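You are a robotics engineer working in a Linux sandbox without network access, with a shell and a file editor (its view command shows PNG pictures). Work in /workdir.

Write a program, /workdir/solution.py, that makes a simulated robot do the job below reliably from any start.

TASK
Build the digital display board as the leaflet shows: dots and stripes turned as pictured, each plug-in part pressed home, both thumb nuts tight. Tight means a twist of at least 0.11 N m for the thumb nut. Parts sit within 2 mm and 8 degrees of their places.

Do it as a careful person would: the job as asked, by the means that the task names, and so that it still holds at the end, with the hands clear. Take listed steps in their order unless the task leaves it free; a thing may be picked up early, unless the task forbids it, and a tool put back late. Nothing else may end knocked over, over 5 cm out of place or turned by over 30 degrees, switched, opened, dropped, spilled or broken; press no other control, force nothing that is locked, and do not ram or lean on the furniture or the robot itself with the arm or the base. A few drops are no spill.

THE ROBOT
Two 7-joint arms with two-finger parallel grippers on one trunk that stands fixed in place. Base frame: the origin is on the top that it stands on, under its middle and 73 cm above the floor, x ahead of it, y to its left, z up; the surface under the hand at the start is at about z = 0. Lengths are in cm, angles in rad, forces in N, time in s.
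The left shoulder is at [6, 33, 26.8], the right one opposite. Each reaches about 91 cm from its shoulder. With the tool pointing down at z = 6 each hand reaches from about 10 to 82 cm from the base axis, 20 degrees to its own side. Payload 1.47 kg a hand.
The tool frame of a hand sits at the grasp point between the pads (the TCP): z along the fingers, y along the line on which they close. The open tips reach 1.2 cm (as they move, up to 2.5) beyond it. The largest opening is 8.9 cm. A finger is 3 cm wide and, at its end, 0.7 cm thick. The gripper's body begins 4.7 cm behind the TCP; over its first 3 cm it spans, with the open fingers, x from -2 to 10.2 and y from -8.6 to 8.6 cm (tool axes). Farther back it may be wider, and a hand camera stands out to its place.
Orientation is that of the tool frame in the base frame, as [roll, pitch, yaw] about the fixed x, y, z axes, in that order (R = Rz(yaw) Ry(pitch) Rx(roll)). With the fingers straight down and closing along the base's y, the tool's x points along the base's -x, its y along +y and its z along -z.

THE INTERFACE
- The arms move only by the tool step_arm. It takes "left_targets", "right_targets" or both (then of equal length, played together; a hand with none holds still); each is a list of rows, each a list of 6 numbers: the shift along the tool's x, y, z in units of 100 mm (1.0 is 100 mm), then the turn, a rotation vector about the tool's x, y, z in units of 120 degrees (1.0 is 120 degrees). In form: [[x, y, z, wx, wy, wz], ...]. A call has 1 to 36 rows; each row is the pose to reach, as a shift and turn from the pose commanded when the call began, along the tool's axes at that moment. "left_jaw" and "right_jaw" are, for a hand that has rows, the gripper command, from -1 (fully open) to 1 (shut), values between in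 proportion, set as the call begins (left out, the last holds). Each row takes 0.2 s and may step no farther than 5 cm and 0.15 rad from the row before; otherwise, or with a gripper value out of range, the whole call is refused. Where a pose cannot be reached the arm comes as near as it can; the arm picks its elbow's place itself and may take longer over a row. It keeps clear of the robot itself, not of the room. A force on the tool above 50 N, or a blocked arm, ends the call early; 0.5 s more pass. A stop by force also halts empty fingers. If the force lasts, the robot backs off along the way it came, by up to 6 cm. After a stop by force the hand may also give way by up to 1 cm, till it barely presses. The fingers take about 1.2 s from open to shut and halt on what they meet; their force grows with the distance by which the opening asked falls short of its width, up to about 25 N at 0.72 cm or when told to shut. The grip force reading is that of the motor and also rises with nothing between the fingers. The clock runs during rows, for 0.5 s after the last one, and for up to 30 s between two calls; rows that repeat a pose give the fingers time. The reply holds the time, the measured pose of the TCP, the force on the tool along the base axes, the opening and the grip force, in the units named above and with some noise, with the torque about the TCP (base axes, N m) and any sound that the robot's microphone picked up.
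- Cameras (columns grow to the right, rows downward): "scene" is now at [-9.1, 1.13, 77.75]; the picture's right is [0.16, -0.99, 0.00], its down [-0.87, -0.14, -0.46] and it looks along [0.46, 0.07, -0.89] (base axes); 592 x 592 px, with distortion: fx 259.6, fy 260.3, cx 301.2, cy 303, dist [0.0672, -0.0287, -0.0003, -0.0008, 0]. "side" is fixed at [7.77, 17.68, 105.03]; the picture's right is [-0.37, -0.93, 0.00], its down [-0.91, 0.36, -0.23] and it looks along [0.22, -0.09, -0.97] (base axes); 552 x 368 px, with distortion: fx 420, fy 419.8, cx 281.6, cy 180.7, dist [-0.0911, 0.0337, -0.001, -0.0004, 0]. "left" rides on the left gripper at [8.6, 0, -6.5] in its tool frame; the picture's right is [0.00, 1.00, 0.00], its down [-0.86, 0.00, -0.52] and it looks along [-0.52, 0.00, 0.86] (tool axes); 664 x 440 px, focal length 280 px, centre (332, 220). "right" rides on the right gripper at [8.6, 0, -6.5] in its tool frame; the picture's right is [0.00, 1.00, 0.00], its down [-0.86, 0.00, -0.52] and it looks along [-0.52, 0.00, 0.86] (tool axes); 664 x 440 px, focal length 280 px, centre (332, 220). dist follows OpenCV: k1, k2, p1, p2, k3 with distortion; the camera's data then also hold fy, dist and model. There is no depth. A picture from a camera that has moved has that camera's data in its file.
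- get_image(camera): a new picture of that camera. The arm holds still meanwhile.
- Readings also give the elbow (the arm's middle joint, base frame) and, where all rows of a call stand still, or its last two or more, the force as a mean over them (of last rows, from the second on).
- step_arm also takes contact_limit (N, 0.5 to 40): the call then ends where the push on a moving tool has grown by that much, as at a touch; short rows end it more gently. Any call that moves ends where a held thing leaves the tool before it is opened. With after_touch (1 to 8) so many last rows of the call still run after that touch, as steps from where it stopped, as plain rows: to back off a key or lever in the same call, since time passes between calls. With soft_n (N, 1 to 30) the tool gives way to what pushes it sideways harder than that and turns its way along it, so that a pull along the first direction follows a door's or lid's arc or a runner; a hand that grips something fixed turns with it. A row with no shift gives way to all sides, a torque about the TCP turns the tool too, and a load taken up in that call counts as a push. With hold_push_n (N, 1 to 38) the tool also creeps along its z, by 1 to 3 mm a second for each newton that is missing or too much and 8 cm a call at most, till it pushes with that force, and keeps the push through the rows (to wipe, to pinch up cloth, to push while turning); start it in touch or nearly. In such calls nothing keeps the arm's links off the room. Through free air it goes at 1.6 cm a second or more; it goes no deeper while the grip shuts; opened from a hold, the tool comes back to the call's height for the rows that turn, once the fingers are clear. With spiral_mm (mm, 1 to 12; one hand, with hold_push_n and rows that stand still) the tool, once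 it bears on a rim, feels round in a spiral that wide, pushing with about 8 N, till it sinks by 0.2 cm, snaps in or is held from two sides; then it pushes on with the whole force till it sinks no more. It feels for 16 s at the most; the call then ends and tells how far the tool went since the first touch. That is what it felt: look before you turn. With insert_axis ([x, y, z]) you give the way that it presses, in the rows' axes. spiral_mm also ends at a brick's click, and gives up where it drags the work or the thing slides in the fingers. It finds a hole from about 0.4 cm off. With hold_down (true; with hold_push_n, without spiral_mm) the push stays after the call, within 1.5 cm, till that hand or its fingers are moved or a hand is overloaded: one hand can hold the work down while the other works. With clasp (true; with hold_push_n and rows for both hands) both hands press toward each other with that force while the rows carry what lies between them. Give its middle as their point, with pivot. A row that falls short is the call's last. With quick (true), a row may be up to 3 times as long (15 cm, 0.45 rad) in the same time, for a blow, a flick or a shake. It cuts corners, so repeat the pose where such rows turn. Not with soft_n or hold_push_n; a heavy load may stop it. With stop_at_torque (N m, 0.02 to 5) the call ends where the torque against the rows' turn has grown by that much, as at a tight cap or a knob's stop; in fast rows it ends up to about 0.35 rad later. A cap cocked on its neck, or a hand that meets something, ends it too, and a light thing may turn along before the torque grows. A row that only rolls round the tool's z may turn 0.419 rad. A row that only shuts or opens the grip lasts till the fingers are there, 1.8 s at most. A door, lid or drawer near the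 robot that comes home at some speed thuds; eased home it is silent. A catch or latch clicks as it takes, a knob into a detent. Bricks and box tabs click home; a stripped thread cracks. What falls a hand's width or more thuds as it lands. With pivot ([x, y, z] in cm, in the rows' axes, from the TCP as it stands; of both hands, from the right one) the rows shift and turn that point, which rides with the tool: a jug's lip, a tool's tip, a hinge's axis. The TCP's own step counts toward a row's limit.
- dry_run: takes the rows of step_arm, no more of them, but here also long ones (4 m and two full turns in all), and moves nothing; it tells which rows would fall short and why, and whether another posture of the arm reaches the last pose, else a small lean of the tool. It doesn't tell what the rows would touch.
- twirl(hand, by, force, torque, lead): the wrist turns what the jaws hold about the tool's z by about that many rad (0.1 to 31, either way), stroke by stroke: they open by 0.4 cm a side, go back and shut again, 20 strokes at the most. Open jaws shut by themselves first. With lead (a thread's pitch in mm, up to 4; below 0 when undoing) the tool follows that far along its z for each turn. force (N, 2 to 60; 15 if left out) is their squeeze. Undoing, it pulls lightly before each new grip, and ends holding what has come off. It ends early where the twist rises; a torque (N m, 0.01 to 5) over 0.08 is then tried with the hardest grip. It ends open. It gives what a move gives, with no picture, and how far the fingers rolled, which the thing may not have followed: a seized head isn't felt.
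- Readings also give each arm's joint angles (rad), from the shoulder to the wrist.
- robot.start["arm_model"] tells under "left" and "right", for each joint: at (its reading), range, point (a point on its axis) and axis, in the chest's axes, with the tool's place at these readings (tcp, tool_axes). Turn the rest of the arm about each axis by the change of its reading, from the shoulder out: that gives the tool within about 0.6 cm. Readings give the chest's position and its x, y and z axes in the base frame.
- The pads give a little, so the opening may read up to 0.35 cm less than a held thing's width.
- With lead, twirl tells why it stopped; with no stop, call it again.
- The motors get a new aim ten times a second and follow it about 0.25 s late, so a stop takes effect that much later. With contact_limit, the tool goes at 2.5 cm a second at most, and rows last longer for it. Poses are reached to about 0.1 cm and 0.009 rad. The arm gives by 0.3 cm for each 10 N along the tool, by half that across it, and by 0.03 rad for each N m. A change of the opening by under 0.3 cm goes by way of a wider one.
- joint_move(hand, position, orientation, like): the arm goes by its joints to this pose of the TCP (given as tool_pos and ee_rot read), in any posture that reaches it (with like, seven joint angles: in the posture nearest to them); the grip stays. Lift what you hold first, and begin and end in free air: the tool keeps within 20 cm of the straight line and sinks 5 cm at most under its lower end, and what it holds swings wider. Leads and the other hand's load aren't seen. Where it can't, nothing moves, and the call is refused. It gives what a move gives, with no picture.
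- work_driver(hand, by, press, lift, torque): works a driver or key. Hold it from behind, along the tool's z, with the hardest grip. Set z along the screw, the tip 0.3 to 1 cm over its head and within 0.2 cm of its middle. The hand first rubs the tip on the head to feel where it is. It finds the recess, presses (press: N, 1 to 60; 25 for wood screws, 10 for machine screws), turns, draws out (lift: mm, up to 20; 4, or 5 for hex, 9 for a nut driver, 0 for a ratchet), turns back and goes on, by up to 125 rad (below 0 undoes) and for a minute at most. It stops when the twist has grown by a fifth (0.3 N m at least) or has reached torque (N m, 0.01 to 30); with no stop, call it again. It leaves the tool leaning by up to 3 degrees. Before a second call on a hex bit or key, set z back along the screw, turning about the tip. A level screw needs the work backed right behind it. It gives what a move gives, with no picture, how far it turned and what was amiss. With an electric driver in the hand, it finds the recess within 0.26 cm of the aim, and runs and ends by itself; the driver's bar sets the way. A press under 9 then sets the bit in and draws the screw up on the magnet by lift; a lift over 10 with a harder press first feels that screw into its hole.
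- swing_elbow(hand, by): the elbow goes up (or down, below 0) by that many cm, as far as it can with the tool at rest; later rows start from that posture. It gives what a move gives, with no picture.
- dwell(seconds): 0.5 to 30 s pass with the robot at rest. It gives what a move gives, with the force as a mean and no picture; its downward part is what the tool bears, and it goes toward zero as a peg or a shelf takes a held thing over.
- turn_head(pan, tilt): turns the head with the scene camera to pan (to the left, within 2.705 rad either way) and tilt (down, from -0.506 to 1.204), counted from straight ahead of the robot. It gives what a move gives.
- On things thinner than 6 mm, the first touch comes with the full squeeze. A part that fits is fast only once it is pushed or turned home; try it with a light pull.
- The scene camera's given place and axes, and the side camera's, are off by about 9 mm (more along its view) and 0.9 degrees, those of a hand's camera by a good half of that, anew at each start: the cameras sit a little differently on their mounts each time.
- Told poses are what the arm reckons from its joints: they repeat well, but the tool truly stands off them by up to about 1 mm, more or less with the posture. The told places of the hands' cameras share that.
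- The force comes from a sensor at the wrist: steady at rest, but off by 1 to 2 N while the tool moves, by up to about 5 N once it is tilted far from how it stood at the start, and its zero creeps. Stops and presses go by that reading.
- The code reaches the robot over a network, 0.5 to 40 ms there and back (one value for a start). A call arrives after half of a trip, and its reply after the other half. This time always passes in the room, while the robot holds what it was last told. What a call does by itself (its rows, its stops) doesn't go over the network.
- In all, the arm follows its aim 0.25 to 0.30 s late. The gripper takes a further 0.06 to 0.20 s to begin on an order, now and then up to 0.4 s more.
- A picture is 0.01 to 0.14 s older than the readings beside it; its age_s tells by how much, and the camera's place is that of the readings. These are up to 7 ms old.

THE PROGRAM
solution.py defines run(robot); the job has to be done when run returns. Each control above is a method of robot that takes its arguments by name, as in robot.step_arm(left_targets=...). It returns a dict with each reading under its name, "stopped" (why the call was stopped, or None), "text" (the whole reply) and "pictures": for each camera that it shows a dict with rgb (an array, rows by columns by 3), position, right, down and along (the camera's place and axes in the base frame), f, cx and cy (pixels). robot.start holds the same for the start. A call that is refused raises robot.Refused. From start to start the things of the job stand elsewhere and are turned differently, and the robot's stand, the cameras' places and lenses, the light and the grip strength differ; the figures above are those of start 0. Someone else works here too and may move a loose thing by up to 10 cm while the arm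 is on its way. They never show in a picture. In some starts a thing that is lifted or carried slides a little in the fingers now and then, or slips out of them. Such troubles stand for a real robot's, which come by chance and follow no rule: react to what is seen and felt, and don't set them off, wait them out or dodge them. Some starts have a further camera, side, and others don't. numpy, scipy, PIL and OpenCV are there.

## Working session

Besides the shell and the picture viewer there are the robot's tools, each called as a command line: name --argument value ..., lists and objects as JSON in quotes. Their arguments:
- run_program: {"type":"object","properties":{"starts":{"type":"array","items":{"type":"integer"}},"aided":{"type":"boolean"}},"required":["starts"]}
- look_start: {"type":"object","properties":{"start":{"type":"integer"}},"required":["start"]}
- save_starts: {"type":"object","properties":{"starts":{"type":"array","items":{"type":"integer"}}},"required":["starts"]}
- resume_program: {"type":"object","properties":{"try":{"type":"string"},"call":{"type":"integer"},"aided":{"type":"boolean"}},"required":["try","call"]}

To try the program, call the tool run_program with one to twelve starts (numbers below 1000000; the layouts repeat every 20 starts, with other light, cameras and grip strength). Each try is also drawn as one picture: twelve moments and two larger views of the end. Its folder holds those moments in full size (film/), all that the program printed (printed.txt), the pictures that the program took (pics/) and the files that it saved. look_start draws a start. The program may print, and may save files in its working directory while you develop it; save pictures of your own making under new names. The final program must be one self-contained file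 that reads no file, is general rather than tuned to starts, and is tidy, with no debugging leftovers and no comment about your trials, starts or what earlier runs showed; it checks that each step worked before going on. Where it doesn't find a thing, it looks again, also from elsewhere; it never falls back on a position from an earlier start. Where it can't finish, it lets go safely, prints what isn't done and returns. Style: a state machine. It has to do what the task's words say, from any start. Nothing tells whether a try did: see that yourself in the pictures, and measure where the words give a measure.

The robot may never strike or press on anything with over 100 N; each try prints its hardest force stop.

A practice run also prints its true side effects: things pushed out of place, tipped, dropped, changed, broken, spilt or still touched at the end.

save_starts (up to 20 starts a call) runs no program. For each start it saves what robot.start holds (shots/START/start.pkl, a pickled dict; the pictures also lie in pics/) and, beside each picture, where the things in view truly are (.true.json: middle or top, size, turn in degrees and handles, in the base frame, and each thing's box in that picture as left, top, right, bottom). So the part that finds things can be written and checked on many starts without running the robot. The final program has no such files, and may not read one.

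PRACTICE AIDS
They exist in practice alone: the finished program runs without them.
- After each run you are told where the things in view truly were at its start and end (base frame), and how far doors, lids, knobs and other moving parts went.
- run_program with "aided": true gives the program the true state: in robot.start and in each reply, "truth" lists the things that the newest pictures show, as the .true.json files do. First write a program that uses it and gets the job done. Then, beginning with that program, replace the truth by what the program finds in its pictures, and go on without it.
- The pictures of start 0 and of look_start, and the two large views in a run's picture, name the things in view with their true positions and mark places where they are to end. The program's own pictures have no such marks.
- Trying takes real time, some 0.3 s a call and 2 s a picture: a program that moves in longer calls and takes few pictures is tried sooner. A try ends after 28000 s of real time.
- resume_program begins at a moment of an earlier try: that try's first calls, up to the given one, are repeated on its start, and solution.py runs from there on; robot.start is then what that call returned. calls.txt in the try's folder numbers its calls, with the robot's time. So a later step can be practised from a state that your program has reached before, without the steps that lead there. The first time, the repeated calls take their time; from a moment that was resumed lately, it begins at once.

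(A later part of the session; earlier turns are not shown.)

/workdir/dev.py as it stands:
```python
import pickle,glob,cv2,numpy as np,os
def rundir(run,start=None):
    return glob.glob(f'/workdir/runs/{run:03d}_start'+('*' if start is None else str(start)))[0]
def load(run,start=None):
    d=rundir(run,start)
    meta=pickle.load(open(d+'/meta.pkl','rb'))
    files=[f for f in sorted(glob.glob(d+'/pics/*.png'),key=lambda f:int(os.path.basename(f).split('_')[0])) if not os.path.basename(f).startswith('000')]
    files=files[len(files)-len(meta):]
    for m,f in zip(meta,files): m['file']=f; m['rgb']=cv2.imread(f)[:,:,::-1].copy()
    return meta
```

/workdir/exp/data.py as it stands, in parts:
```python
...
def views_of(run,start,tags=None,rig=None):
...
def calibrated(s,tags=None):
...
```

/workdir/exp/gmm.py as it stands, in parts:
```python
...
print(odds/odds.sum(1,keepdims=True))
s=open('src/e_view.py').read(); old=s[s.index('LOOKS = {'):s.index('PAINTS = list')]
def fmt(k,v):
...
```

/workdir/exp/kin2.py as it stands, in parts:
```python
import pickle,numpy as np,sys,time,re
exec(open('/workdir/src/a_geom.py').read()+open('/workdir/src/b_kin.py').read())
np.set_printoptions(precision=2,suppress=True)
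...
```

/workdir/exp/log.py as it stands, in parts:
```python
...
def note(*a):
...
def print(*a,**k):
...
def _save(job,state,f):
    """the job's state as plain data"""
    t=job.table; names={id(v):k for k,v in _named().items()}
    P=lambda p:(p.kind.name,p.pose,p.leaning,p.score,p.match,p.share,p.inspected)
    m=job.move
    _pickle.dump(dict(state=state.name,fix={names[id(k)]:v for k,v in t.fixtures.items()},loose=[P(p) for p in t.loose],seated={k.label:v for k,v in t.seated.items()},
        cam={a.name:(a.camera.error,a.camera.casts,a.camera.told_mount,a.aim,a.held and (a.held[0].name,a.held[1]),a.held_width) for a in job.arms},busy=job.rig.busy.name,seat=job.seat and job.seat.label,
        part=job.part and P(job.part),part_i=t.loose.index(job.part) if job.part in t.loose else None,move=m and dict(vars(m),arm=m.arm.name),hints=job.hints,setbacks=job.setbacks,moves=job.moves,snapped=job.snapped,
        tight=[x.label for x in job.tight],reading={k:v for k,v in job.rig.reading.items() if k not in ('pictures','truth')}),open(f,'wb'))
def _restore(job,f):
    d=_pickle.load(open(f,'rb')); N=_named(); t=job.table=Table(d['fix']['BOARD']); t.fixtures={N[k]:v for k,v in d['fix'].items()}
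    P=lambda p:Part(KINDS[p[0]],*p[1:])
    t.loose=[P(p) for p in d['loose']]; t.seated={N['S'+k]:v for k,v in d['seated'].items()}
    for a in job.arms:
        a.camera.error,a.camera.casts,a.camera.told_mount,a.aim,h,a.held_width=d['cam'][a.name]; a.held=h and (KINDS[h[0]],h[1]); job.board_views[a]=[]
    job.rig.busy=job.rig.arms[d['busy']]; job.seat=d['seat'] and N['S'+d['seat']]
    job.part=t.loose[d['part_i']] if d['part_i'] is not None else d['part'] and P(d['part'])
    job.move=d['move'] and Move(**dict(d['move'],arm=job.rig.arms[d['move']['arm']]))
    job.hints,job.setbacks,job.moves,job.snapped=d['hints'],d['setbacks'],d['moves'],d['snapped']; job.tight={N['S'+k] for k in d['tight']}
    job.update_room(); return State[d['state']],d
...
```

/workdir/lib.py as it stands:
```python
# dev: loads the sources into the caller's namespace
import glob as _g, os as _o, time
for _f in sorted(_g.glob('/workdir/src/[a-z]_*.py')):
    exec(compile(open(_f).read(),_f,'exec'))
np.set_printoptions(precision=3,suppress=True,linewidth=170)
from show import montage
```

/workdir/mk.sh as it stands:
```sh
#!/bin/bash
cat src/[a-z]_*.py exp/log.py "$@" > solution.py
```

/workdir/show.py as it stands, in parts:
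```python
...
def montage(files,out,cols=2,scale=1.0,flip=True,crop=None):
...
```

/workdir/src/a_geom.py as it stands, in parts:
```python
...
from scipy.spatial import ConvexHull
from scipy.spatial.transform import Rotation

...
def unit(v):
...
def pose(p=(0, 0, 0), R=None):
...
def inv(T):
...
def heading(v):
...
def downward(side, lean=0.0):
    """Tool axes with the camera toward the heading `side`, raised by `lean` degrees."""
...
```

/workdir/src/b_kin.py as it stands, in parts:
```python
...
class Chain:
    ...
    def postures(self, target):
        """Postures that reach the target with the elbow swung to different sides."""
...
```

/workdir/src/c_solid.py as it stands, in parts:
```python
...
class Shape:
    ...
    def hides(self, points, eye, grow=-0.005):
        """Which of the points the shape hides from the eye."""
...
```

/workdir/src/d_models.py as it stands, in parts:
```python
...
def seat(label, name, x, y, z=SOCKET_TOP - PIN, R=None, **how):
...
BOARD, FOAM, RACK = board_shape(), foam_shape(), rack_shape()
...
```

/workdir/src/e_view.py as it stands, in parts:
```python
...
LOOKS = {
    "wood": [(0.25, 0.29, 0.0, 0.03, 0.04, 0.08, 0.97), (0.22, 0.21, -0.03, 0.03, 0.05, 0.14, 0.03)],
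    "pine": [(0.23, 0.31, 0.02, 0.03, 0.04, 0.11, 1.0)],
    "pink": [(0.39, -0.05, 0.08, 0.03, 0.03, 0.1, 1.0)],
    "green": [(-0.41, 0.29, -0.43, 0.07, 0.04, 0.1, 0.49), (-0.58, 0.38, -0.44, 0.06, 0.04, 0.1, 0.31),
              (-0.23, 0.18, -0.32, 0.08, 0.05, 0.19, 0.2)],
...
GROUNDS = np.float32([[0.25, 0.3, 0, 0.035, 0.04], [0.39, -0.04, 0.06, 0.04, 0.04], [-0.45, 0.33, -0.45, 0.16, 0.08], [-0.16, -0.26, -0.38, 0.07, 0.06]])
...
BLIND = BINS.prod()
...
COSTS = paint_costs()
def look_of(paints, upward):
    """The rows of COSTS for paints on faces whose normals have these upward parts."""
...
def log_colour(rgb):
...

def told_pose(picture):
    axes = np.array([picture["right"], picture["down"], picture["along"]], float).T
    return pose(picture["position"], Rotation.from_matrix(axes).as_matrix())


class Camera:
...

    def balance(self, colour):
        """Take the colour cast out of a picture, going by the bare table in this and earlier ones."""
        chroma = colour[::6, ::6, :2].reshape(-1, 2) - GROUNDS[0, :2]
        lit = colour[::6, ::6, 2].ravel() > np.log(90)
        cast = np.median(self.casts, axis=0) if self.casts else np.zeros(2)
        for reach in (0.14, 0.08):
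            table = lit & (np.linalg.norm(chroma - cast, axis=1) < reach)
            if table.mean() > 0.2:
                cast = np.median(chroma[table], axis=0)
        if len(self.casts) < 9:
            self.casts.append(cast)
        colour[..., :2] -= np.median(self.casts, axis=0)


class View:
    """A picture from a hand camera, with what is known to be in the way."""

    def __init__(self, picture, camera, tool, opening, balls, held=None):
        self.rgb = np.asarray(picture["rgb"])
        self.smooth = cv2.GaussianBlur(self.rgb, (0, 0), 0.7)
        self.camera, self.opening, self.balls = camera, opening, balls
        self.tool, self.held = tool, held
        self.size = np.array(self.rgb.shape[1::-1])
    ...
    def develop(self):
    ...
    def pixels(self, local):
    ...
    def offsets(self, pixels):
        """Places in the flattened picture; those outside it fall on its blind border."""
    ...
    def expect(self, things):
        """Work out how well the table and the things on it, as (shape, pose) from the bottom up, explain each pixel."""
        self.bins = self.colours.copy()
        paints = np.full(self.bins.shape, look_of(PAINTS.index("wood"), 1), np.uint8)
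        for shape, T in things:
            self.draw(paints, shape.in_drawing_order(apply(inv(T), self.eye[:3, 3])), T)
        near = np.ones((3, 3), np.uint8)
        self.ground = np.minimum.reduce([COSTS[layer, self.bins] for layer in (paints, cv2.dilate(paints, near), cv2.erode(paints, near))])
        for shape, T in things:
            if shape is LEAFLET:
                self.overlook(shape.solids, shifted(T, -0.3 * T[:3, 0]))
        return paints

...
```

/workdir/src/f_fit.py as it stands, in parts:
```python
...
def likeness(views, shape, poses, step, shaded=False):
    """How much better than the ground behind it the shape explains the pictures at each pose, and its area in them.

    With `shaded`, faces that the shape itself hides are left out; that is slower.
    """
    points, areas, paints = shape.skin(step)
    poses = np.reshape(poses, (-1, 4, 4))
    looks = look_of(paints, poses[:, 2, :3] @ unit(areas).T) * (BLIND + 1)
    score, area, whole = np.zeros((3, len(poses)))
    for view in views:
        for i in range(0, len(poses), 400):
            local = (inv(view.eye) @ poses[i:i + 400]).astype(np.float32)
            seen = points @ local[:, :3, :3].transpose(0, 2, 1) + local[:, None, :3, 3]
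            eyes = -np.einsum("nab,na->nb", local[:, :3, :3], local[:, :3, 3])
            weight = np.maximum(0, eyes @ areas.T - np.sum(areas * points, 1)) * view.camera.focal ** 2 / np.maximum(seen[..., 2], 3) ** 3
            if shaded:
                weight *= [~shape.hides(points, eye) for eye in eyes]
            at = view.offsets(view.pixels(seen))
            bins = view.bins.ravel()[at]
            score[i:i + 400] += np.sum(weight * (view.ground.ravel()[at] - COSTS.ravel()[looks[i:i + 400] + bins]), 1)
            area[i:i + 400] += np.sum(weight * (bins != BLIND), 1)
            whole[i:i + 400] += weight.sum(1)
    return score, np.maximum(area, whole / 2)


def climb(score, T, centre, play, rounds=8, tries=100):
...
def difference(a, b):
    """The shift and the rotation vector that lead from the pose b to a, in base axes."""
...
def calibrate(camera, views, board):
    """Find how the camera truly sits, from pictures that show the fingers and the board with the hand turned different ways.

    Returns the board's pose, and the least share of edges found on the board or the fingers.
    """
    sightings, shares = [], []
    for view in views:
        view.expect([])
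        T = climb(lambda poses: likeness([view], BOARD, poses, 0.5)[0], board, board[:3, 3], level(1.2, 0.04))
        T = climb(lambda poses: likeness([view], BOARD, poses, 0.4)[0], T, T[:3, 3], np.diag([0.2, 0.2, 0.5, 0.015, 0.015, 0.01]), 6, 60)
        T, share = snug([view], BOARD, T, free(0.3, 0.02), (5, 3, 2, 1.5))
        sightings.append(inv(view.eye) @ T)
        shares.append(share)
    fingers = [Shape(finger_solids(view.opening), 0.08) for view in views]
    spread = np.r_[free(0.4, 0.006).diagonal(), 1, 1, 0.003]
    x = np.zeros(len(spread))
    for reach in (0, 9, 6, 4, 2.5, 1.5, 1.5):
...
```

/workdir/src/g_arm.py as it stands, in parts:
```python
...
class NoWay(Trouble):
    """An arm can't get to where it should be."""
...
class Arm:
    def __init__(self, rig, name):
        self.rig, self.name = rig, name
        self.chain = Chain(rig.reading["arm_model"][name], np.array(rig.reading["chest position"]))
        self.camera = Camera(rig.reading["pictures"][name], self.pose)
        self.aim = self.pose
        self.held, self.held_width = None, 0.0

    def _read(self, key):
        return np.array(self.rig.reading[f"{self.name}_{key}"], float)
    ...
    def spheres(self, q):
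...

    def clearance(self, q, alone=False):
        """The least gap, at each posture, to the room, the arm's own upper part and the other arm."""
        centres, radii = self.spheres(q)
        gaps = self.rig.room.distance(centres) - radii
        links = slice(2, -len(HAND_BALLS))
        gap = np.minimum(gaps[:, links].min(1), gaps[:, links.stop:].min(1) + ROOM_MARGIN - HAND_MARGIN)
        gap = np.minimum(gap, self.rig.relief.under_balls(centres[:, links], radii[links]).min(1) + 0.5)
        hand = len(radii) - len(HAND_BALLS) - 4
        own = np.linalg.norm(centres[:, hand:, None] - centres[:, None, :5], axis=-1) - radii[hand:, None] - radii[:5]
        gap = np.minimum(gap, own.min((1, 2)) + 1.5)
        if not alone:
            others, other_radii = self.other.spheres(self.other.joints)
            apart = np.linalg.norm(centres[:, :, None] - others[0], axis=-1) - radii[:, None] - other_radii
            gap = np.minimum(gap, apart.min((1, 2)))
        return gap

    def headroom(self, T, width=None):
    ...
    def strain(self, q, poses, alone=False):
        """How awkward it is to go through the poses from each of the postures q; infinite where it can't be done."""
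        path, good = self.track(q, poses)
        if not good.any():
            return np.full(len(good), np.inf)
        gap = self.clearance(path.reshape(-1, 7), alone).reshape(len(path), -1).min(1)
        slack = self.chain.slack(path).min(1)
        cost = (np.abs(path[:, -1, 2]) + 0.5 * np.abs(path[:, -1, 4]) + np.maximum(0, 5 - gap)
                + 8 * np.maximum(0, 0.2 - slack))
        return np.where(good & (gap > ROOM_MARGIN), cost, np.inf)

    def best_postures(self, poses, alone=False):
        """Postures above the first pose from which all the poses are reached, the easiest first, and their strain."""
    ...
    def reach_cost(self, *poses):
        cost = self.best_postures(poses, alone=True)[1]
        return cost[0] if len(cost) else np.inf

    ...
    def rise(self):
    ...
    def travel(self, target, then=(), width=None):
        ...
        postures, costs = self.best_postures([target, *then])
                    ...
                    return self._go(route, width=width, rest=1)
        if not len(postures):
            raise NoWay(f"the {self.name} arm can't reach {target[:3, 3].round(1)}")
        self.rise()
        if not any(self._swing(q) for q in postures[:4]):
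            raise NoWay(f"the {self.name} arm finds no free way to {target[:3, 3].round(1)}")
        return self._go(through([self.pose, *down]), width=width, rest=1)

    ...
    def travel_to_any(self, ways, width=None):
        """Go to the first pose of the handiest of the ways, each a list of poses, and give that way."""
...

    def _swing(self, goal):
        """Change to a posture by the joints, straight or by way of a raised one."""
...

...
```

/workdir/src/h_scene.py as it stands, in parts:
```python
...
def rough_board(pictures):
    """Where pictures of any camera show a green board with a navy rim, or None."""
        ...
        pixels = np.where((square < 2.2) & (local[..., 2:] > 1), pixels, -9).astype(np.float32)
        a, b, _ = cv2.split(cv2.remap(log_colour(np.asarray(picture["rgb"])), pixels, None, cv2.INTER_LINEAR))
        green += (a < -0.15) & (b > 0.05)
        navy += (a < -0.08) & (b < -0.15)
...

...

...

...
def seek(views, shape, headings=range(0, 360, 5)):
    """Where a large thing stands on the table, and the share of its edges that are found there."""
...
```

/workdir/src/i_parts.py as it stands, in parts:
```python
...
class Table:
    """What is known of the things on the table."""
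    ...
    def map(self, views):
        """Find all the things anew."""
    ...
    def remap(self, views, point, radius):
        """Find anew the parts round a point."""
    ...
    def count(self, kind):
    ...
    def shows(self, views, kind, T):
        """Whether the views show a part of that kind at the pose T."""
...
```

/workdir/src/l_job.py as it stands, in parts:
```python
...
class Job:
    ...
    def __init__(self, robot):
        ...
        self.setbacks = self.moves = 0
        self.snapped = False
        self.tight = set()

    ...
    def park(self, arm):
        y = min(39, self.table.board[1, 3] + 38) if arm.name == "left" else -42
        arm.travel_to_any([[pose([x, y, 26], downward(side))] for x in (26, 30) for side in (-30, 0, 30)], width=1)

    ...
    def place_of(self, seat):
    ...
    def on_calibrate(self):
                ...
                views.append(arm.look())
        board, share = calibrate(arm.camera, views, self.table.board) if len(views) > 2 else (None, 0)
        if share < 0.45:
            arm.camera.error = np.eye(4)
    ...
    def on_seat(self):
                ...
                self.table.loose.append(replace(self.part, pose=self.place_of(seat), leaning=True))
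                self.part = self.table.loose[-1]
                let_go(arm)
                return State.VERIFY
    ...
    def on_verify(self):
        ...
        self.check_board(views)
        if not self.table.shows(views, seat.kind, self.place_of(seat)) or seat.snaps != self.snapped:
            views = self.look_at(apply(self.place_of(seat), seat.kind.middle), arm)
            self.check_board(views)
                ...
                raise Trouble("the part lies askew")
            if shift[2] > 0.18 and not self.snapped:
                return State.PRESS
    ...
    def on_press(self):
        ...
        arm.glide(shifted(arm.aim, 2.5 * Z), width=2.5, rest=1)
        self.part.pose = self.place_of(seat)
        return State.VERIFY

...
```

View /workdir/v/m.png

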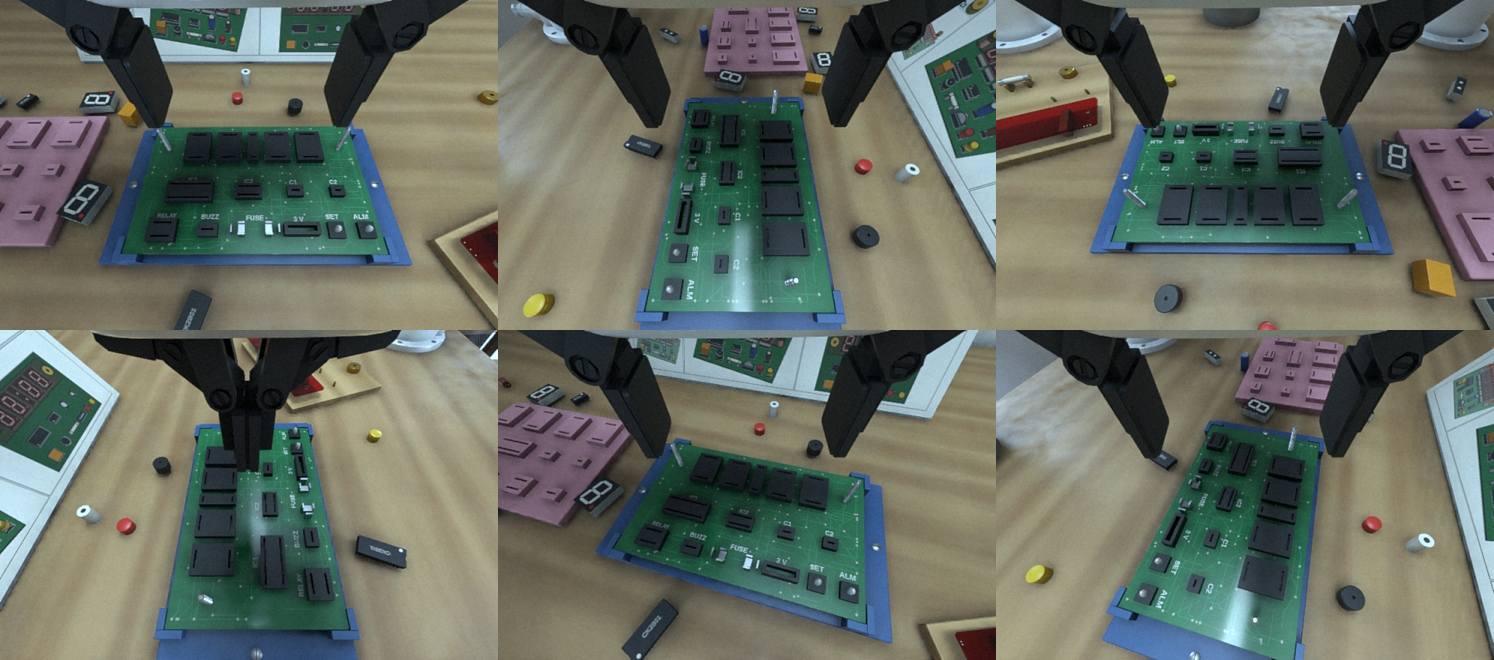

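```bash
cd /workdir && cat > exp/t.py <<'EOF'
from data import *
rig,st,V=views_of(19,25)
for n,a in rig.arms.items(): print(n,np.round(a.camera.casts,2).tolist())
v=V[0]; c=log_colour(v.rgb)
def at(x,y): # flipped montage coords
    X_,Y_=int(663-x/.75),int(439-y/.75); return c[Y_-3:Y_+4,X_-3:X_+4].mean((0,1)).round(2), v.rgb[Y_,X_]
for n,p in dict(wood=(300,300),wood2=(440,180),green=(215,170),navy=(120,240),pink=(30,200),black=(280,148),paper=(170,57)).items(): print(n,*at(*p))
EOF
./py exp/t.py
```

```text
left [[0.0, 0.0], [0.0, 0.0], [0.0, 0.0], [0.0, 0.0], [0.0, 0.0], [0.0, 0.0], [0.0, 0.0], [0.0, 0.0], [0.0, 0.0]]
right [[0.009999999776482582, 0.029999999329447746], [0.0, 0.019999999552965164], [-0.0, 0.0], [-0.0, 0.009999999776482582], [-0.0, 0.009999999776482582], [-0.009999999776482582, 0.009999999776482582], [-0.009999999776482582, 0.009999999776482582], [-0.009999999776482582, 0.009999999776482582], [-0.009999999776482582, 0.009999999776482582]]
wood [0.02 0.14 4.98] [146 140 124]
wood2 [0.03 0.22 5.01] [153 147 119]
green [-0.65  0.22  3.87] [24 53 42]
navy [-0.45 -0.41  4.38] [ 43  74 117]
pink [ 0.2  -0.17  4.71] [114  95 113]
black [-0.19 -0.13  3.97] [33 47 51]
paper [-0.15 -0.05  5.22] [164 191 201]
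```

save_starts --starts '[100,101,102,103,104,105,106,107,108,109,110,111,112,113,114,115,116,117,118,119]'

```text
shots/100: start.pkl, pics/000_scene.true.json, pics/000_right.true.json, pics/000_left.true.json, pics/000_side.true.json
shots/101: start.pkl, pics/000_scene.true.json, pics/000_right.true.json, pics/000_left.true.json, pics/000_side.true.json
shots/102: start.pkl, pics/000_scene.true.json, pics/000_right.true.json, pics/000_left.true.json, pics/000_side.true.json
shots/103: start.pkl, pics/000_scene.true.json, pics/000_right.true.json, pics/000_left.true.json, pics/000_side.true.json
shots/104: start.pkl, pics/000_scene.true.json, pics/000_right.true.json, pics/000_left.true.json, pics/000_side.true.json
shots/105: start.pkl, pics/000_scene.true.json, pics/000_right.true.json, pics/000_left.true.json, pics/000_side.true.json
shots/106: start.pkl, pics/000_scene.true.json, pics/000_right.true.json, pics/000_left.true.json, pics/000_side.true.json
shots/107: start.pkl, pics/000_scene.true.json, pics/000_right.true.json, pics/000_left.true.json, pics/000_side.true.json
shots/108: start.pkl, pics/000_scene.true.json, pics/000_right.true.json, pics/000_left.true.json, pics/000_side.true.json
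shots/109: start.pkl, pics/000_scene.true.json, pics/000_right.true.json, pics/000_left.true.json, pics/000_side.true.json
shots/110: start.pkl, pics/000_scene.true.json, pics/000_right.true.json, pics/000_left.true.json, pics/000_side.true.json
shots/111: start.pkl, pics/000_scene.true.json, pics/000_right.true.json, pics/000_left.true.json, pics/000_side.true.json
shots/112: start.pkl, pics/000_scene.true.json, pics/000_right.true.json, pics/000_left.true.json, pics/000_side.true.json
shots/113: start.pkl, pics/000_scene.true.json, pics/000_right.true.json, pics/000_left.true.json, pics/000_side.true.json
shots/114: start.pkl, pics/000_scene.true.json, pics/000_right.true.json, pics/000_left.true.json, pics/000_side.true.json
shots/115: start.pkl, pics/000_scene.true.json, pics/000_right.true.json, pics/000_left.true.json, pics/000_side.true.json
shots/116: start.pkl, pics/000_scene.true.json, pics/000_right.true.json, pics/000_left.true.json, pics/000_side.true.json
shots/117: start.pkl, pics/000_scene.true.json, pics/000_right.true.json, pics/000_left.true.json, pics/000_side.true.json
shots/118: start.pkl, pics/000_scene.true.json, pics/000_right.true.json, pics/000_left.true.json, pics/000_side.true.json
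shots/119: start.pkl, pics/000_scene.true.json, pics/000_right.true.json, pics/000_left.true.json, pics/000_side.true.json
```

save_starts --starts '[220,221,222,223,224,225,226,227,228,229,230,231,232,233,234,235,236,237,238,239]'

```text
shots/220: start.pkl, pics/000_scene.true.json, pics/000_right.true.json, pics/000_left.true.json, pics/000_side.true.json
shots/221: start.pkl, pics/000_scene.true.json, pics/000_right.true.json, pics/000_left.true.json, pics/000_side.true.json
shots/222: start.pkl, pics/000_scene.true.json, pics/000_right.true.json, pics/000_left.true.json, pics/000_side.true.json
shots/223: start.pkl, pics/000_scene.true.json, pics/000_right.true.json, pics/000_left.true.json, pics/000_side.true.json
shots/224: start.pkl, pics/000_scene.true.json, pics/000_right.true.json, pics/000_left.true.json, pics/000_side.true.json
shots/225: start.pkl, pics/000_scene.true.json, pics/000_right.true.json, pics/000_left.true.json, pics/000_side.true.json
shots/226: start.pkl, pics/000_scene.true.json, pics/000_right.true.json, pics/000_left.true.json, pics/000_side.true.json
shots/227: start.pkl, pics/000_scene.true.json, pics/000_right.true.json, pics/000_left.true.json, pics/000_side.true.json
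shots/228: start.pkl, pics/000_scene.true.json, pics/000_right.true.json, pics/000_left.true.json, pics/000_side.true.json
shots/229: start.pkl, pics/000_scene.true.json, pics/000_right.true.json, pics/000_left.true.json, pics/000_side.true.json
shots/230: start.pkl, pics/000_scene.true.json, pics/000_right.true.json, pics/000_left.true.json, pics/000_side.true.json
shots/231: start.pkl, pics/000_scene.true.json, pics/000_right.true.json, pics/000_left.true.json, pics/000_side.true.json
shots/232: start.pkl, pics/000_scene.true.json, pics/000_right.true.json, pics/000_left.true.json, pics/000_side.true.json
shots/233: start.pkl, pics/000_scene.true.json, pics/000_right.true.json, pics/000_left.true.json, pics/000_side.true.json
shots/234: start.pkl, pics/000_scene.true.json, pics/000_right.true.json, pics/000_left.true.json, pics/000_side.true.json
shots/235: start.pkl, pics/000_scene.true.json, pics/000_right.true.json, pics/000_left.true.json, pics/000_side.true.json
shots/236: start.pkl, pics/000_scene.true.json, pics/000_right.true.json, pics/000_left.true.json, pics/000_side.true.json
shots/237: start.pkl, pics/000_scene.true.json, pics/000_right.true.json, pics/000_left.true.json, pics/000_side.true.json
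shots/238: start.pkl, pics/000_scene.true.json, pics/000_right.true.json, pics/000_left.true.json, pics/000_side.true.json
shots/239: start.pkl, pics/000_scene.true.json, pics/000_right.true.json, pics/000_left.true.json, pics/000_side.true.json
```

save_starts --starts '[5040,5041,5042,5043,5044,5045,5046,5047,5048,5049,5050,5051,5052,5053,5054,5055,5056,5057,5058,5059]'

```text
shots/5040: start.pkl, pics/000_scene.true.json, pics/000_right.true.json, pics/000_left.true.json, pics/000_side.true.json
shots/5041: start.pkl, pics/000_scene.true.json, pics/000_right.true.json, pics/000_left.true.json, pics/000_side.true.json
shots/5042: start.pkl, pics/000_scene.true.json, pics/000_right.true.json, pics/000_left.true.json, pics/000_side.true.json
shots/5043: start.pkl, pics/000_scene.true.json, pics/000_right.true.json, pics/000_left.true.json, pics/000_side.true.json
shots/5044: start.pkl, pics/000_scene.true.json, pics/000_right.true.json, pics/000_left.true.json, pics/000_side.true.json
shots/5045: start.pkl, pics/000_scene.true.json, pics/000_right.true.json, pics/000_left.true.json, pics/000_side.true.json
shots/5046: start.pkl, pics/000_scene.true.json, pics/000_right.true.json, pics/000_left.true.json, pics/000_side.true.json
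shots/5047: start.pkl, pics/000_scene.true.json, pics/000_right.true.json, pics/000_left.true.json, pics/000_side.true.json
shots/5048: start.pkl, pics/000_scene.true.json, pics/000_right.true.json, pics/000_left.true.json, pics/000_side.true.json
shots/5049: start.pkl, pics/000_scene.true.json, pics/000_right.true.json, pics/000_left.true.json, pics/000_side.true.json
shots/5050: start.pkl, pics/000_scene.true.json, pics/000_right.true.json, pics/000_left.true.json, pics/000_side.true.json
shots/5051: start.pkl, pics/000_scene.true.json, pics/000_right.true.json, pics/000_left.true.json, pics/000_side.true.json
shots/5052: start.pkl, pics/000_scene.true.json, pics/000_right.true.json, pics/000_left.true.json, pics/000_side.true.json
shots/5053: start.pkl, pics/000_scene.true.json, pics/000_right.true.json, pics/000_left.true.json, pics/000_side.true.json
shots/5054: start.pkl, pics/000_scene.true.json, pics/000_right.true.json, pics/000_left.true.json, pics/000_side.true.json
shots/5055: start.pkl, pics/000_scene.true.json, pics/000_right.true.json, pics/000_left.true.json, pics/000_side.true.json
shots/5056: start.pkl, pics/000_scene.true.json, pics/000_right.true.json, pics/000_left.true.json, pics/000_side.true.json
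shots/5057: start.pkl, pics/000_scene.true.json, pics/000_right.true.json, pics/000_left.true.json, pics/000_side.true.json
shots/5058: start.pkl, pics/000_scene.true.json, pics/000_right.true.json, pics/000_left.true.json, pics/000_side.true.json
shots/5059: start.pkl, pics/000_scene.true.json, pics/000_right.true.json, pics/000_left.true.json, pics/000_side.true.json
```

```bash
cd /workdir && cat > exp/t.py <<'EOF'
from data import *
import glob
rows=[];ims=[]
for d in sorted(glob.glob('shots/*'),key=lambda d:int(d.split('/')[1])):
    s=int(d.split('/')[1]); st=pickle.load(open(d+'/start.pkl','rb')); B=rough_board(list(st['pictures'].values()))
    B2=rough_board([p for k,p in st['pictures'].items() if k!='side'])
    for k in ('left','right'):
        rgb=np.asarray(st['pictures'][k]['rgb']); c=log_colour(rgb)[::4,::4].reshape(-1,3); c=c[c[:,2]>np.log(70)]
        H,ex,ey=np.histogram2d(c[:,0],c[:,1],[np.arange(-.3,.8,.01),np.arange(-.2,.8,.01)]); H=cv2.GaussianBlur(H,(0,0),3); i,j=np.unravel_index(H.argmax(),H.shape)
        m=np.hypot(c[:,0]-ex[i],c[:,1]-ey[j])<.08
        rows.append((s,k=='left',ex[i],ey[j],np.median(c[m,2]),m.mean(),*(B[:2,3] if B is not None else (0,0)),*(B2[:2,3] if B2 is not None else (0,0)),'side' in st['pictures']))
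        ims.append(rgb[::3,::3,::-1])
R=np.array(rows); print(len(R),R[:,-1].mean()); 
for name,sel in (('first20',R[:,0]<20),('others',R[:,0]>=20)): print(name,np.percentile(R[sel,2:6],[0,5,50,95,100],axis=0).T)
for l in range(20):
    r=R[R[:,0]%20==l][::2]
    if np.ptp(r[:,6:8],axis=0).max()>2.6 or np.abs(r[:,6:8]-r[:,8:10]).max()>2: print(l,r[:,[0,6,7,8,9]].tolist())
o=list(np.argsort(R[:,2])[[0,1,2,-1,-2,-3]])+list(np.argsort(R[:,3])[[0,1,2,-1,-2,-3]])+list(np.argsort(R[:,4])[[0,1,2,-1,-2,-3]])
print(R[o,:5].round(2).tolist()); montage([ims[i] for i in o],'v/m.png',6)
EOF
./py exp/t.py
```

```text
160 1.0
first20 [[0.01  0.02  0.24  0.28  0.29 ]
 [0.01  0.03  0.31  0.34  0.36 ]
 [4.516 4.553 4.801 5.165 5.308]
 [0.378 0.388 0.449 0.544 0.559]]
others [[0.02  0.03  0.23  0.29  0.31 ]
 [0.02  0.04  0.305 0.351 0.38 ]
 [4.423 4.548 4.821 5.123 5.255]
 [0.328 0.394 0.458 0.569 0.606]]
7 [[7.0, 22.5, -6.0, 22.5, -5.5], [107.0, 24.0, -9.0, 24.0, -11.0], [227.0, 23.0, -7.0, 23.0, -6.5], [5047.0, 23.5, -8.5, 21.5, -12.0]]
11 [[11.0, 33.0, 2.5, 32.5, 1.5], [111.0, 33.5, 1.5, 34.0, 1.0], [231.0, 33.0, 1.5, 32.0, -2.0], [5051.0, 33.5, 1.5, 33.5, 1.5]]
[[12.0, 0.0, 0.01, 0.01, 5.14], [16.0, 1.0, 0.01, 0.05, 4.99], [16.0, 0.0, 0.02, 0.03, 5.06], [5046.0, 0.0, 0.31, 0.33, 4.78], [119.0, 0.0, 0.3, 0.34, 4.76], [5055.0, 1.0, 0.29, 0.31, 4.61], [12.0, 0.0, 0.01, 0.01, 5.14], [5054.0, 1.0, 0.02, 0.02, 4.87], [107.0, 1.0, 0.03, 0.03, 4.96], [228.0, 0.0, 0.28, 0.38, 4.87], [226.0, 0.0, 0.27, 0.36, 4.91], [220.0, 0.0, 0.28, 0.36, 4.79], [5048.0, 1.0, 0.24, 0.31, 4.42], [5050.0, 1.0, 0.25, 0.3, 4.48], [118.0, 1.0, 0.19, 0.28, 4.48], [1.0, 0.0, 0.06, 0.03, 5.31], [234.0, 0.0, 0.06, 0.09, 5.25], [222.0, 0.0, 0.06, 0.06, 5.21]]
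```

View /workdir/v/m.png

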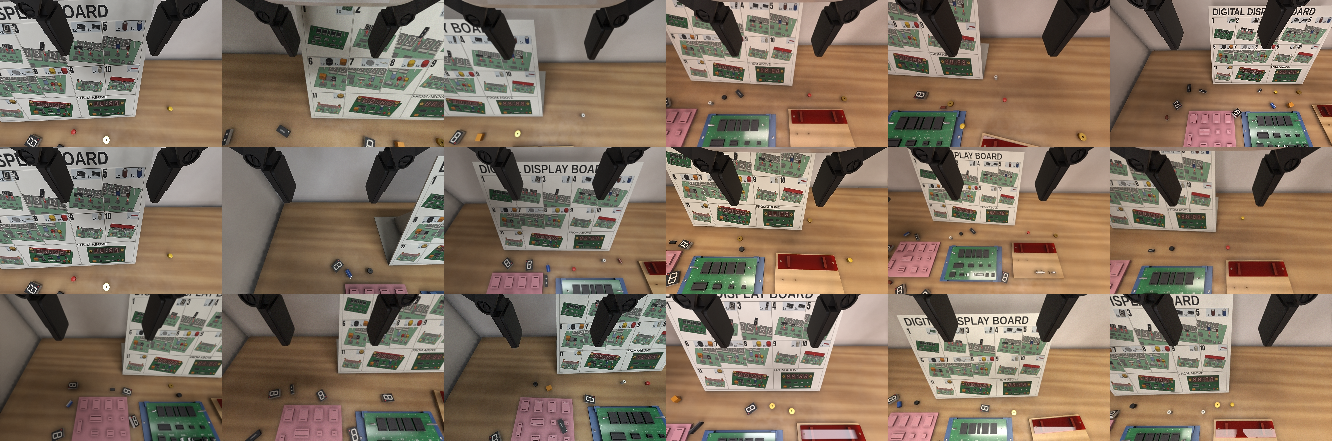

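```bash
cd /workdir && cat > exp/t.py <<'EOF'
from data import *
import glob
def mode(rgb):
    c=log_colour(rgb)[::4,::4].reshape(-1,3); c=c[c[:,2]>np.log(70)]
    H,ex,ey=np.histogram2d(c[:,0],c[:,1],[np.arange(-.3,.8,.01),np.arange(-.2,.8,.01)]); H=cv2.GaussianBlur(H,(0,0),2.5)
    pk=np.argwhere((H==cv2.dilate(H,np.ones((9,9))))&(H>.15*H.max())); pk=sorted(pk,key=lambda p:-(ex[p[0]]+ey[p[1]]*2))
    return [(round(ex[i],2),round(ey[j],2)) for i,j in pk]
st=pickle.load(open(rundir(19,25)+'/start.pkl','rb'))
print({k:mode(np.asarray(p['rgb'])) for k,p in st['pictures'].items()})
print([(m['cam'][0],mode(m['rgb'])[0]) for m in load(19,25)[:40:3]])
R=[]
for d in sorted(glob.glob('shots/*')+glob.glob('runs/01[389]*')):
    if not os.path.exists(d+'/start.pkl'): continue
    st=pickle.load(open(d+'/start.pkl','rb'))
    R+=[(d,k,*mode(np.asarray(p['rgb']))[0]) for k,p in st['pictures'].items()]
A=np.array([r[2:] for r in R]); print(np.percentile(A,[0,1,5,50,95,99,100],axis=0).T); d=np.linalg.norm(A-np.median(A,0),axis=1); print([R[i] for i in np.argsort(-d)[:12]])
EOF
./py exp/t.py | sed 's/np.float64//g'
```

```text
{'scene': [((0.23), (0.29)), ((0.06), (0.05)), ((0.01), (-0.01))], 'right': [((0.26), (0.32)), ((0.07), (0.06))], 'left': [((0.05), (0.17)), ((-0.08), (-0.01)), ((0.17), (-0.2))], 'side': [((0.2), (0.28)), ((0.06), (0.05))]}
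[('l', ((0.04), (0.19))), ('l', ((0.03), (0.18))), ('l', ((0.03), (0.19))), ('l', ((0.03), (0.17))), ('l', ((0.04), (0.19))), ('l', ((0.03), (0.19))), ('l', ((0.05), (0.18))), ('l', ((0.04), (0.16))), ('r', ((0.24), (0.3))), ('r', ((0.24), (0.31))), ('r', ((0.24), (0.3))), ('r', ((0.24), (0.31))), ('r', ((0.24), (0.31))), ('l', ((0.04), (0.16)))]
[[0.05  0.176 0.2   0.25  0.29  0.32  0.34 ]
 [0.17  0.226 0.27  0.31  0.35  0.374 0.38 ]]
[('runs/019_start25', 'left', (0.05), (0.17)), ('shots/5045', 'right', (0.27), (0.17)), ('shots/221', 'left', (0.34), (0.38)), ('shots/5043', 'scene', (0.23), (0.2)), ('shots/5052', 'scene', (0.33), (0.38)), ('shots/13', 'side', (0.18), (0.23)), ('shots/5053', 'side', (0.22), (0.22)), ('shots/221', 'scene', (0.32), (0.37)), ('shots/5055', 'side', (0.34), (0.32)), ('shots/107', 'scene', (0.17), (0.28)), ('shots/4', 'side', (0.17), (0.28)), ('runs/019_start28', 'right', (0.29), (0.38))]
```

```bash
cd /workdir && python3 - <<'EOF'
def edit(p,*pairs):
    s=open(p).read()
    for a,b in pairs:
        assert s.count(a)>=1,(p,a)
        s=s.replace(a,b)
    open(p,'w').write(s)
open('/workdir/ed.py','w').write('''def edit(p,*pairs):
    p='/workdir/'+p; s=open(p).read()
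    for a,b in pairs:
        assert s.count(a)>=1,(p,a)
        s=s.replace(a,b)
    open(p,'w').write(s)
def cut(p,a,b,new=''):
    """replace from a up to (not including) b"""
    p='/workdir/'+p; s=open(p).read(); i=s.index(a); j=s.index(b,i) if b else len(s)
    open(p,'w').write(s[:i]+new+s[j:])
''')
from ed import *
cut('src/e_view.py','''    def balance(self, colour):''','class View:','''    def balance(self, colour):
        """Take the colour cast out of a picture, going by this and the first few others."""
        if len(self.casts) < 9:
            self.casts.append(colour_cast(colour))
        colour[..., :2] -= np.median(self.casts, axis=0)


''')
edit('src/e_view.py',('''def told_pose(picture):''','''def colour_cast(colour):
    """By how much a picture's hues are off, going by the table, the paper and the other large surfaces."""
    chroma = colour[::5, ::5, :2][colour[::5, ::5, 2] > np.log(55)]
    hues = np.arange(-1.2, 1.21, 0.02)
    counts = np.histogram2d(*chroma.T, [hues, hues])[0].astype(np.float32)
    grid = np.stack(np.meshgrid(hues[20:-20], hues[20:-20], indexing="ij"), -1)
    surfaces = np.vstack([GROUNDS, LOOKS["paper"][0][:5]])
    odds = np.exp(-0.5 * (((grid[:, :, None] - surfaces[:, :2]) / surfaces[:, 3:]) ** 2).sum(3)) @ [60, 5, 4, 4, 8]
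    fit = cv2.matchTemplate(counts, np.log1p(odds).astype(np.float32), cv2.TM_CCORR)
    cast = hues[np.array(np.unravel_index(fit.argmax(), fit.shape))] + 0.81
    table = np.linalg.norm(chroma - GROUNDS[0, :2] - cast, axis=1) < 0.08
    return np.float32(np.median(chroma[table], axis=0) - GROUNDS[0, :2] if table.any() else cast)


def told_pose(picture):'''),
('''        self.ground = np.minimum.reduce([COSTS[layer, self.bins] for layer in (paints, cv2.dilate(paints, near), cv2.erode(paints, near))])''',
'''        layers = paints, cv2.dilate(paints, near), cv2.erode(paints, near)
        self.ground = np.minimum.reduce([COSTS[layer, self.bins] for layer in layers]).astype(np.float16)'''))
edit('src/h_scene.py',('''        a, b, _ = cv2.split(cv2.remap(log_colour(np.asarray(picture["rgb"])), pixels, None, cv2.INTER_LINEAR))
''','''        colour = log_colour(np.asarray(picture["rgb"]))
        a, b = cv2.split(cv2.remap(colour[..., :2] - colour_cast(colour), pixels, None, cv2.INTER_LINEAR))
'''))
cut('src/f_fit.py','''    looks = look_of(paints, poses''','''    return score, np.max''','''    score, area, whole = np.zeros((3, len(poses)))
    batch = 1 + 60000 // len(points)
    for some in (slice(i, i + batch) for i in range(0, len(poses), batch)):
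        looks = look_of(paints, poses[some, 2, :3] @ unit(areas).T) * (BLIND + 1)
        for view in views:
            local = (inv(view.eye) @ poses[some]).astype(np.float32)
            seen = points @ local[:, :3, :3].transpose(0, 2, 1) + local[:, None, :3, 3]
            eyes = -np.einsum("nab,na->nb", local[:, :3, :3], local[:, :3, 3])
            weight = np.maximum(0, eyes @ areas.T - np.sum(areas * points, 1)) * view.camera.focal ** 2 / np.maximum(seen[..., 2], 3) ** 3
            if shaded:
                weight *= [~shape.hides(points, eye) for eye in eyes]
            at = view.offsets(view.pixels(seen))
            bins = view.bins.ravel()[at]
            score[some] += np.sum(weight * (view.ground.ravel()[at] - COSTS.ravel()[looks + bins]), 1)
            area[some] += np.sum(weight * (bins != BLIND), 1)
            whole[some] += weight.sum(1)
''')
edit('src/g_arm.py',
('''        self.held, self.held_width = None, 0.0
''','''        self.held, self.held_width = None, 0.0
        self.parked, self.unreached = None, []
'''),
('''    def clearance(self, q, alone=False):
        """The least gap, at each posture, to the room, the arm's own upper part and the other arm."""''','''    def clearance(self, q):
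        """The least gap, at each posture, to the room, the arm's own upper part and the other arm as it will stand by then."""'''),
('''        if not alone:
            others, other_radii = self.other.spheres(self.other.joints)
            apart = np.linalg.norm(centres[:, :, None] - others[0], axis=-1) - radii[:, None] - other_radii
            gap = np.minimum(gap, apart.min((1, 2)))
        return gap
''','''        other = self.other
        others, other_radii = other.spheres(other.parked if other is self.rig.busy and other.parked is not None else other.joints)
        apart = cdist(centres.reshape(-1, 3), others[0]).reshape(len(centres), len(radii), -1) - radii[:, None] - other_radii
        return np.minimum(gap, apart.min((1, 2)))
'''),
(", alone=False)",")"),(", alone)",")"),
('''        cost = self.best_postures(poses, alone=True)[1]
''','''        for T in self.unreached:
            apart = difference(T, poses[0])
            if np.linalg.norm(apart[:2]) < 2 and abs(apart[2]) < 6 and np.linalg.norm(apart[3:]) < 0.3:
                return np.inf
        cost = self.best_postures(poses)[1]
'''),
('''        if not len(postures):
            raise NoWay(f"the {self.name} arm can't reach {target[:3, 3].round(1)}")
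        self.rise()
        if not any(self._swing(q) for q in postures[:4]):
            raise NoWay''','''        if len(postures):
            self.rise()
        if not any(self._swing(q) for q in postures[:4]):
            self.unreached += [target, *then]
            raise NoWay'''),
('''    def _swing(self, goal):''','''    def park(self, places):
        """Get out of the other arm's way, in the same posture each time."""
        self.rise()
        if self.parked is None or not self._swing(self.parked):
            self.travel_to_any([[T] for T in places])
            self.parked = self.joints

    def _swing(self, goal):'''))
edit('src/a_geom.py',("from scipy.spatial.transform","from scipy.spatial.distance import cdist\nfrom scipy.spatial.transform"))
edit('src/l_job.py',('''        arm.travel_to_any([[pose([x, y, 26], downward(side))] for x in (26, 30) for side in (-30, 0, 30)], width=1)''','''        arm.park([pose([x, y, 26], downward(side)) for x in (26, 30) for side in (-30, 0, 30)])'''),
('''        board, share = calibrate(arm.camera, views, self.table.board) if len(views) > 2 else (None, 0)
''','''        if len(views) < 3:
            raise NoWay(f"the {arm.name} hand can't turn over the board")
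        for view in views:
            view.develop()
            view.expect([])
        board = self.table.board if self.board_views else seek(views, BOARD, range(-120, -59, 5))[0]
        board, share = calibrate(arm.camera, views, board)
        note("calibrated", round(share, 2), board[:2, 3].round(2), round(heading(board[:3, 0]), 2), np.median(arm.camera.casts, axis=0).round(2))
'''),
('''        if not self.table.shows(views, seat.kind, self.place_of(seat)) or seat.snaps != self.snapped:
''','''        shown = self.table.shows(views, seat.kind, self.place_of(seat))
        if not (self.snapped if seat.snaps else shown):
'''),
("if shift[2] > 0.18 and not self.snapped:","if shift[2] > 0.18 or (seat.snaps and not self.pressed):"),
('''        self.snapped = False
''','''        self.snapped = self.pressed = False
'''),
('''                self.part = self.table.loose[-1]
''','''                self.part, self.pressed = self.table.loose[-1], False
'''),
('''        self.part.pose = self.place_of(seat)
''','''        self.part.pose, self.pressed = self.place_of(seat), True
'''))
edit('src/f_fit.py',('''        view.expect([])
        T = climb''','''        T = climb'''))
edit('exp/log.py',("a.held_width) for a","a.held_width,a.parked) for a"),("h,a.held_width=d","h,a.held_width,a.parked=d"))
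EOF
cat > exp/t.py <<'EOF'
from data import *
import glob,resource
mb=lambda:resource.getrusage(0).ru_maxrss//1024
print(mb())
R=[]
for d in sorted(glob.glob('shots/*')+glob.glob('runs/01[389]*')):
    if not os.path.exists(d+'/start.pkl'): continue
    st=pickle.load(open(d+'/start.pkl','rb'))
    R+=[(d,k,*colour_cast(log_colour(np.asarray(p['rgb']))).round(2).tolist()) for k,p in st['pictures'].items()]
A=np.array([r[2:] for r in R]); d=np.linalg.norm(A-np.median(A,0),axis=1); print(np.median(A,0),[(*R[i][:2],*np.round(R[i][2:],2).tolist()) for i in np.argsort(-d)[:8]])
rig,st,V=views_of(19,25); print({n:np.round(a.camera.casts,2).tolist() for n,a in rig.arms.items()})
V=V[:4]; t=time.time()
for v in V: v.develop(); v.expect([])
B=seek(V,BOARD,range(-120,-59,5))[0]; print(B[:3,3],time.time()-t); print(calibrate(V[0].camera,V,B),time.time()-t)
EOF
./py exp/t.py; cat > exp/t.py <<'EOF'
from data import *
import resource
mb=lambda:resource.getrusage(0).ru_maxrss//1024
print(mb()); rig,st,V,B=calibrated(3); print(mb()); t=time.time(); tb=Table(B); tb.map(V); print(mb(),time.time()-t,len(tb.loose))
EOF
./py exp/t.py
```

```text
110
[0.   0.01] [('runs/019_start25', 'left', -0.34, -0.32), ('shots/5043', 'scene', -0.25, -0.3), ('shots/0', 'scene', -0.21, -0.28), ('shots/117', 'scene', -0.23, -0.26), ('shots/107', 'scene', -0.22, -0.26), ('shots/236', 'scene', -0.2, -0.27), ('shots/225', 'scene', -0.18, -0.27), ('shots/237', 'side', -0.19, -0.26)]
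{'left': [[-0.20000000298023224, -0.10000000149011612], [-0.2199999988079071, -0.11999999731779099], [-0.2199999988079071, -0.11999999731779099], [-0.2199999988079071, -0.10999999940395355], [-0.20999999344348907, -0.10999999940395355], [-0.20999999344348907, -0.11999999731779099], [-0.2199999988079071, -0.11999999731779099], [-0.20999999344348907, -0.10000000149011612], [-0.20999999344348907, -0.10000000149011612]], 'right': [[0.009999999776482582, 0.029999999329447746], [0.0, 0.019999999552965164], [-0.0, -0.0], [-0.0, 0.009999999776482582], [-0.0, 0.009999999776482582], [-0.009999999776482582, 0.009999999776482582], [-0.009999999776482582, 0.009999999776482582], [-0.009999999776482582, 0.009999999776482582], [-0.009999999776482582, 0.0]]}
[32.978  2.189  0.   ] 0.68886399269104
(array([[-0.004,  1.   ,  0.   , 32.95 ],
       [-1.   , -0.004,  0.   ,  2.165],
       [ 0.   ,  0.   ,  1.   ,  0.   ],
       [ 0.   ,  0.   ,  0.   ,  1.   ]]), np.float64(0.7545315993546001)) 1.8986825942993164
110
190
394 10.401700019836426 20
```

```bash
cd /workdir && python3 - <<'EOF'
from ed import *
edit('src/e_view.py',("@ [60, 5, 4, 4, 8]","@ [60, 10, 8, 8, 35]"),
('''    cast = hues[np.array(np.unravel_index(fit.argmax(), fit.shape))] + 0.81
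''','''    casts = grid[:len(fit), :len(fit)] + 0.41
    cast = casts.reshape(-1, 2)[np.argmax(fit * np.exp(-np.sum(casts ** 2, 2)))]
'''))
EOF
cat > exp/t.py <<'EOF'
from data import *
import glob,tracemalloc
R=[];E=[]
for d in sorted(glob.glob('shots/*')+glob.glob('runs/01[389]*')):
    if not os.path.exists(d+'/start.pkl'): continue
    st=pickle.load(open(d+'/start.pkl','rb'))
    R+=[(d,k,*colour_cast(log_colour(np.asarray(p['rgb']))).round(2).tolist()) for k,p in st['pictures'].items()]
A=np.array([r[2:] for r in R]); d=np.linalg.norm(A-np.median(A,0),axis=1); print(np.median(A,0),[(*R[i][:2],*np.round(R[i][2:],2).tolist()) for i in np.argsort(-d)[:6]])
import lib
rig,st,V,B=calibrated(3); tracemalloc.start()
def wrapf(o,n):
    f=getattr(o,n)
    def g(*a,**k):
        tracemalloc.reset_peak(); b=tracemalloc.get_traced_memory()[0]; r=f(*a,**k); p=(tracemalloc.get_traced_memory()[1]-b)/1e6
        if p>P.get(n,0): P[n]=round(p)
        return r
    setattr(o,n,g)
P={}
for o,n in ((lib,'likeness'),(lib,'snug'),(lib,'evidence'),(Shape,'skin'),(Shape,'hides'),(View,'expect'),(Relief,'__init__')): wrapf(o,n)
tb=Table(B); tb.map(V); print(P,tracemalloc.get_traced_memory())
EOF
./py exp/t.py
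```

```text
[0.   0.02] [('runs/019_start25', 'left', -0.19, -0.11), ('shots/5045', 'right', 0.03, -0.12), ('shots/221', 'left', 0.1, 0.09), ('shots/5052', 'scene', 0.09, 0.09), ('shots/5053', 'side', -0.02, -0.08), ('shots/5055', 'side', 0.1, 0.03)]
{'hides': 6, 'snug': 7, 'expect': 10, 'skin': 4, 'evidence': 4, 'likeness': 4, '__init__': 2} (28793716, 53983284)
```

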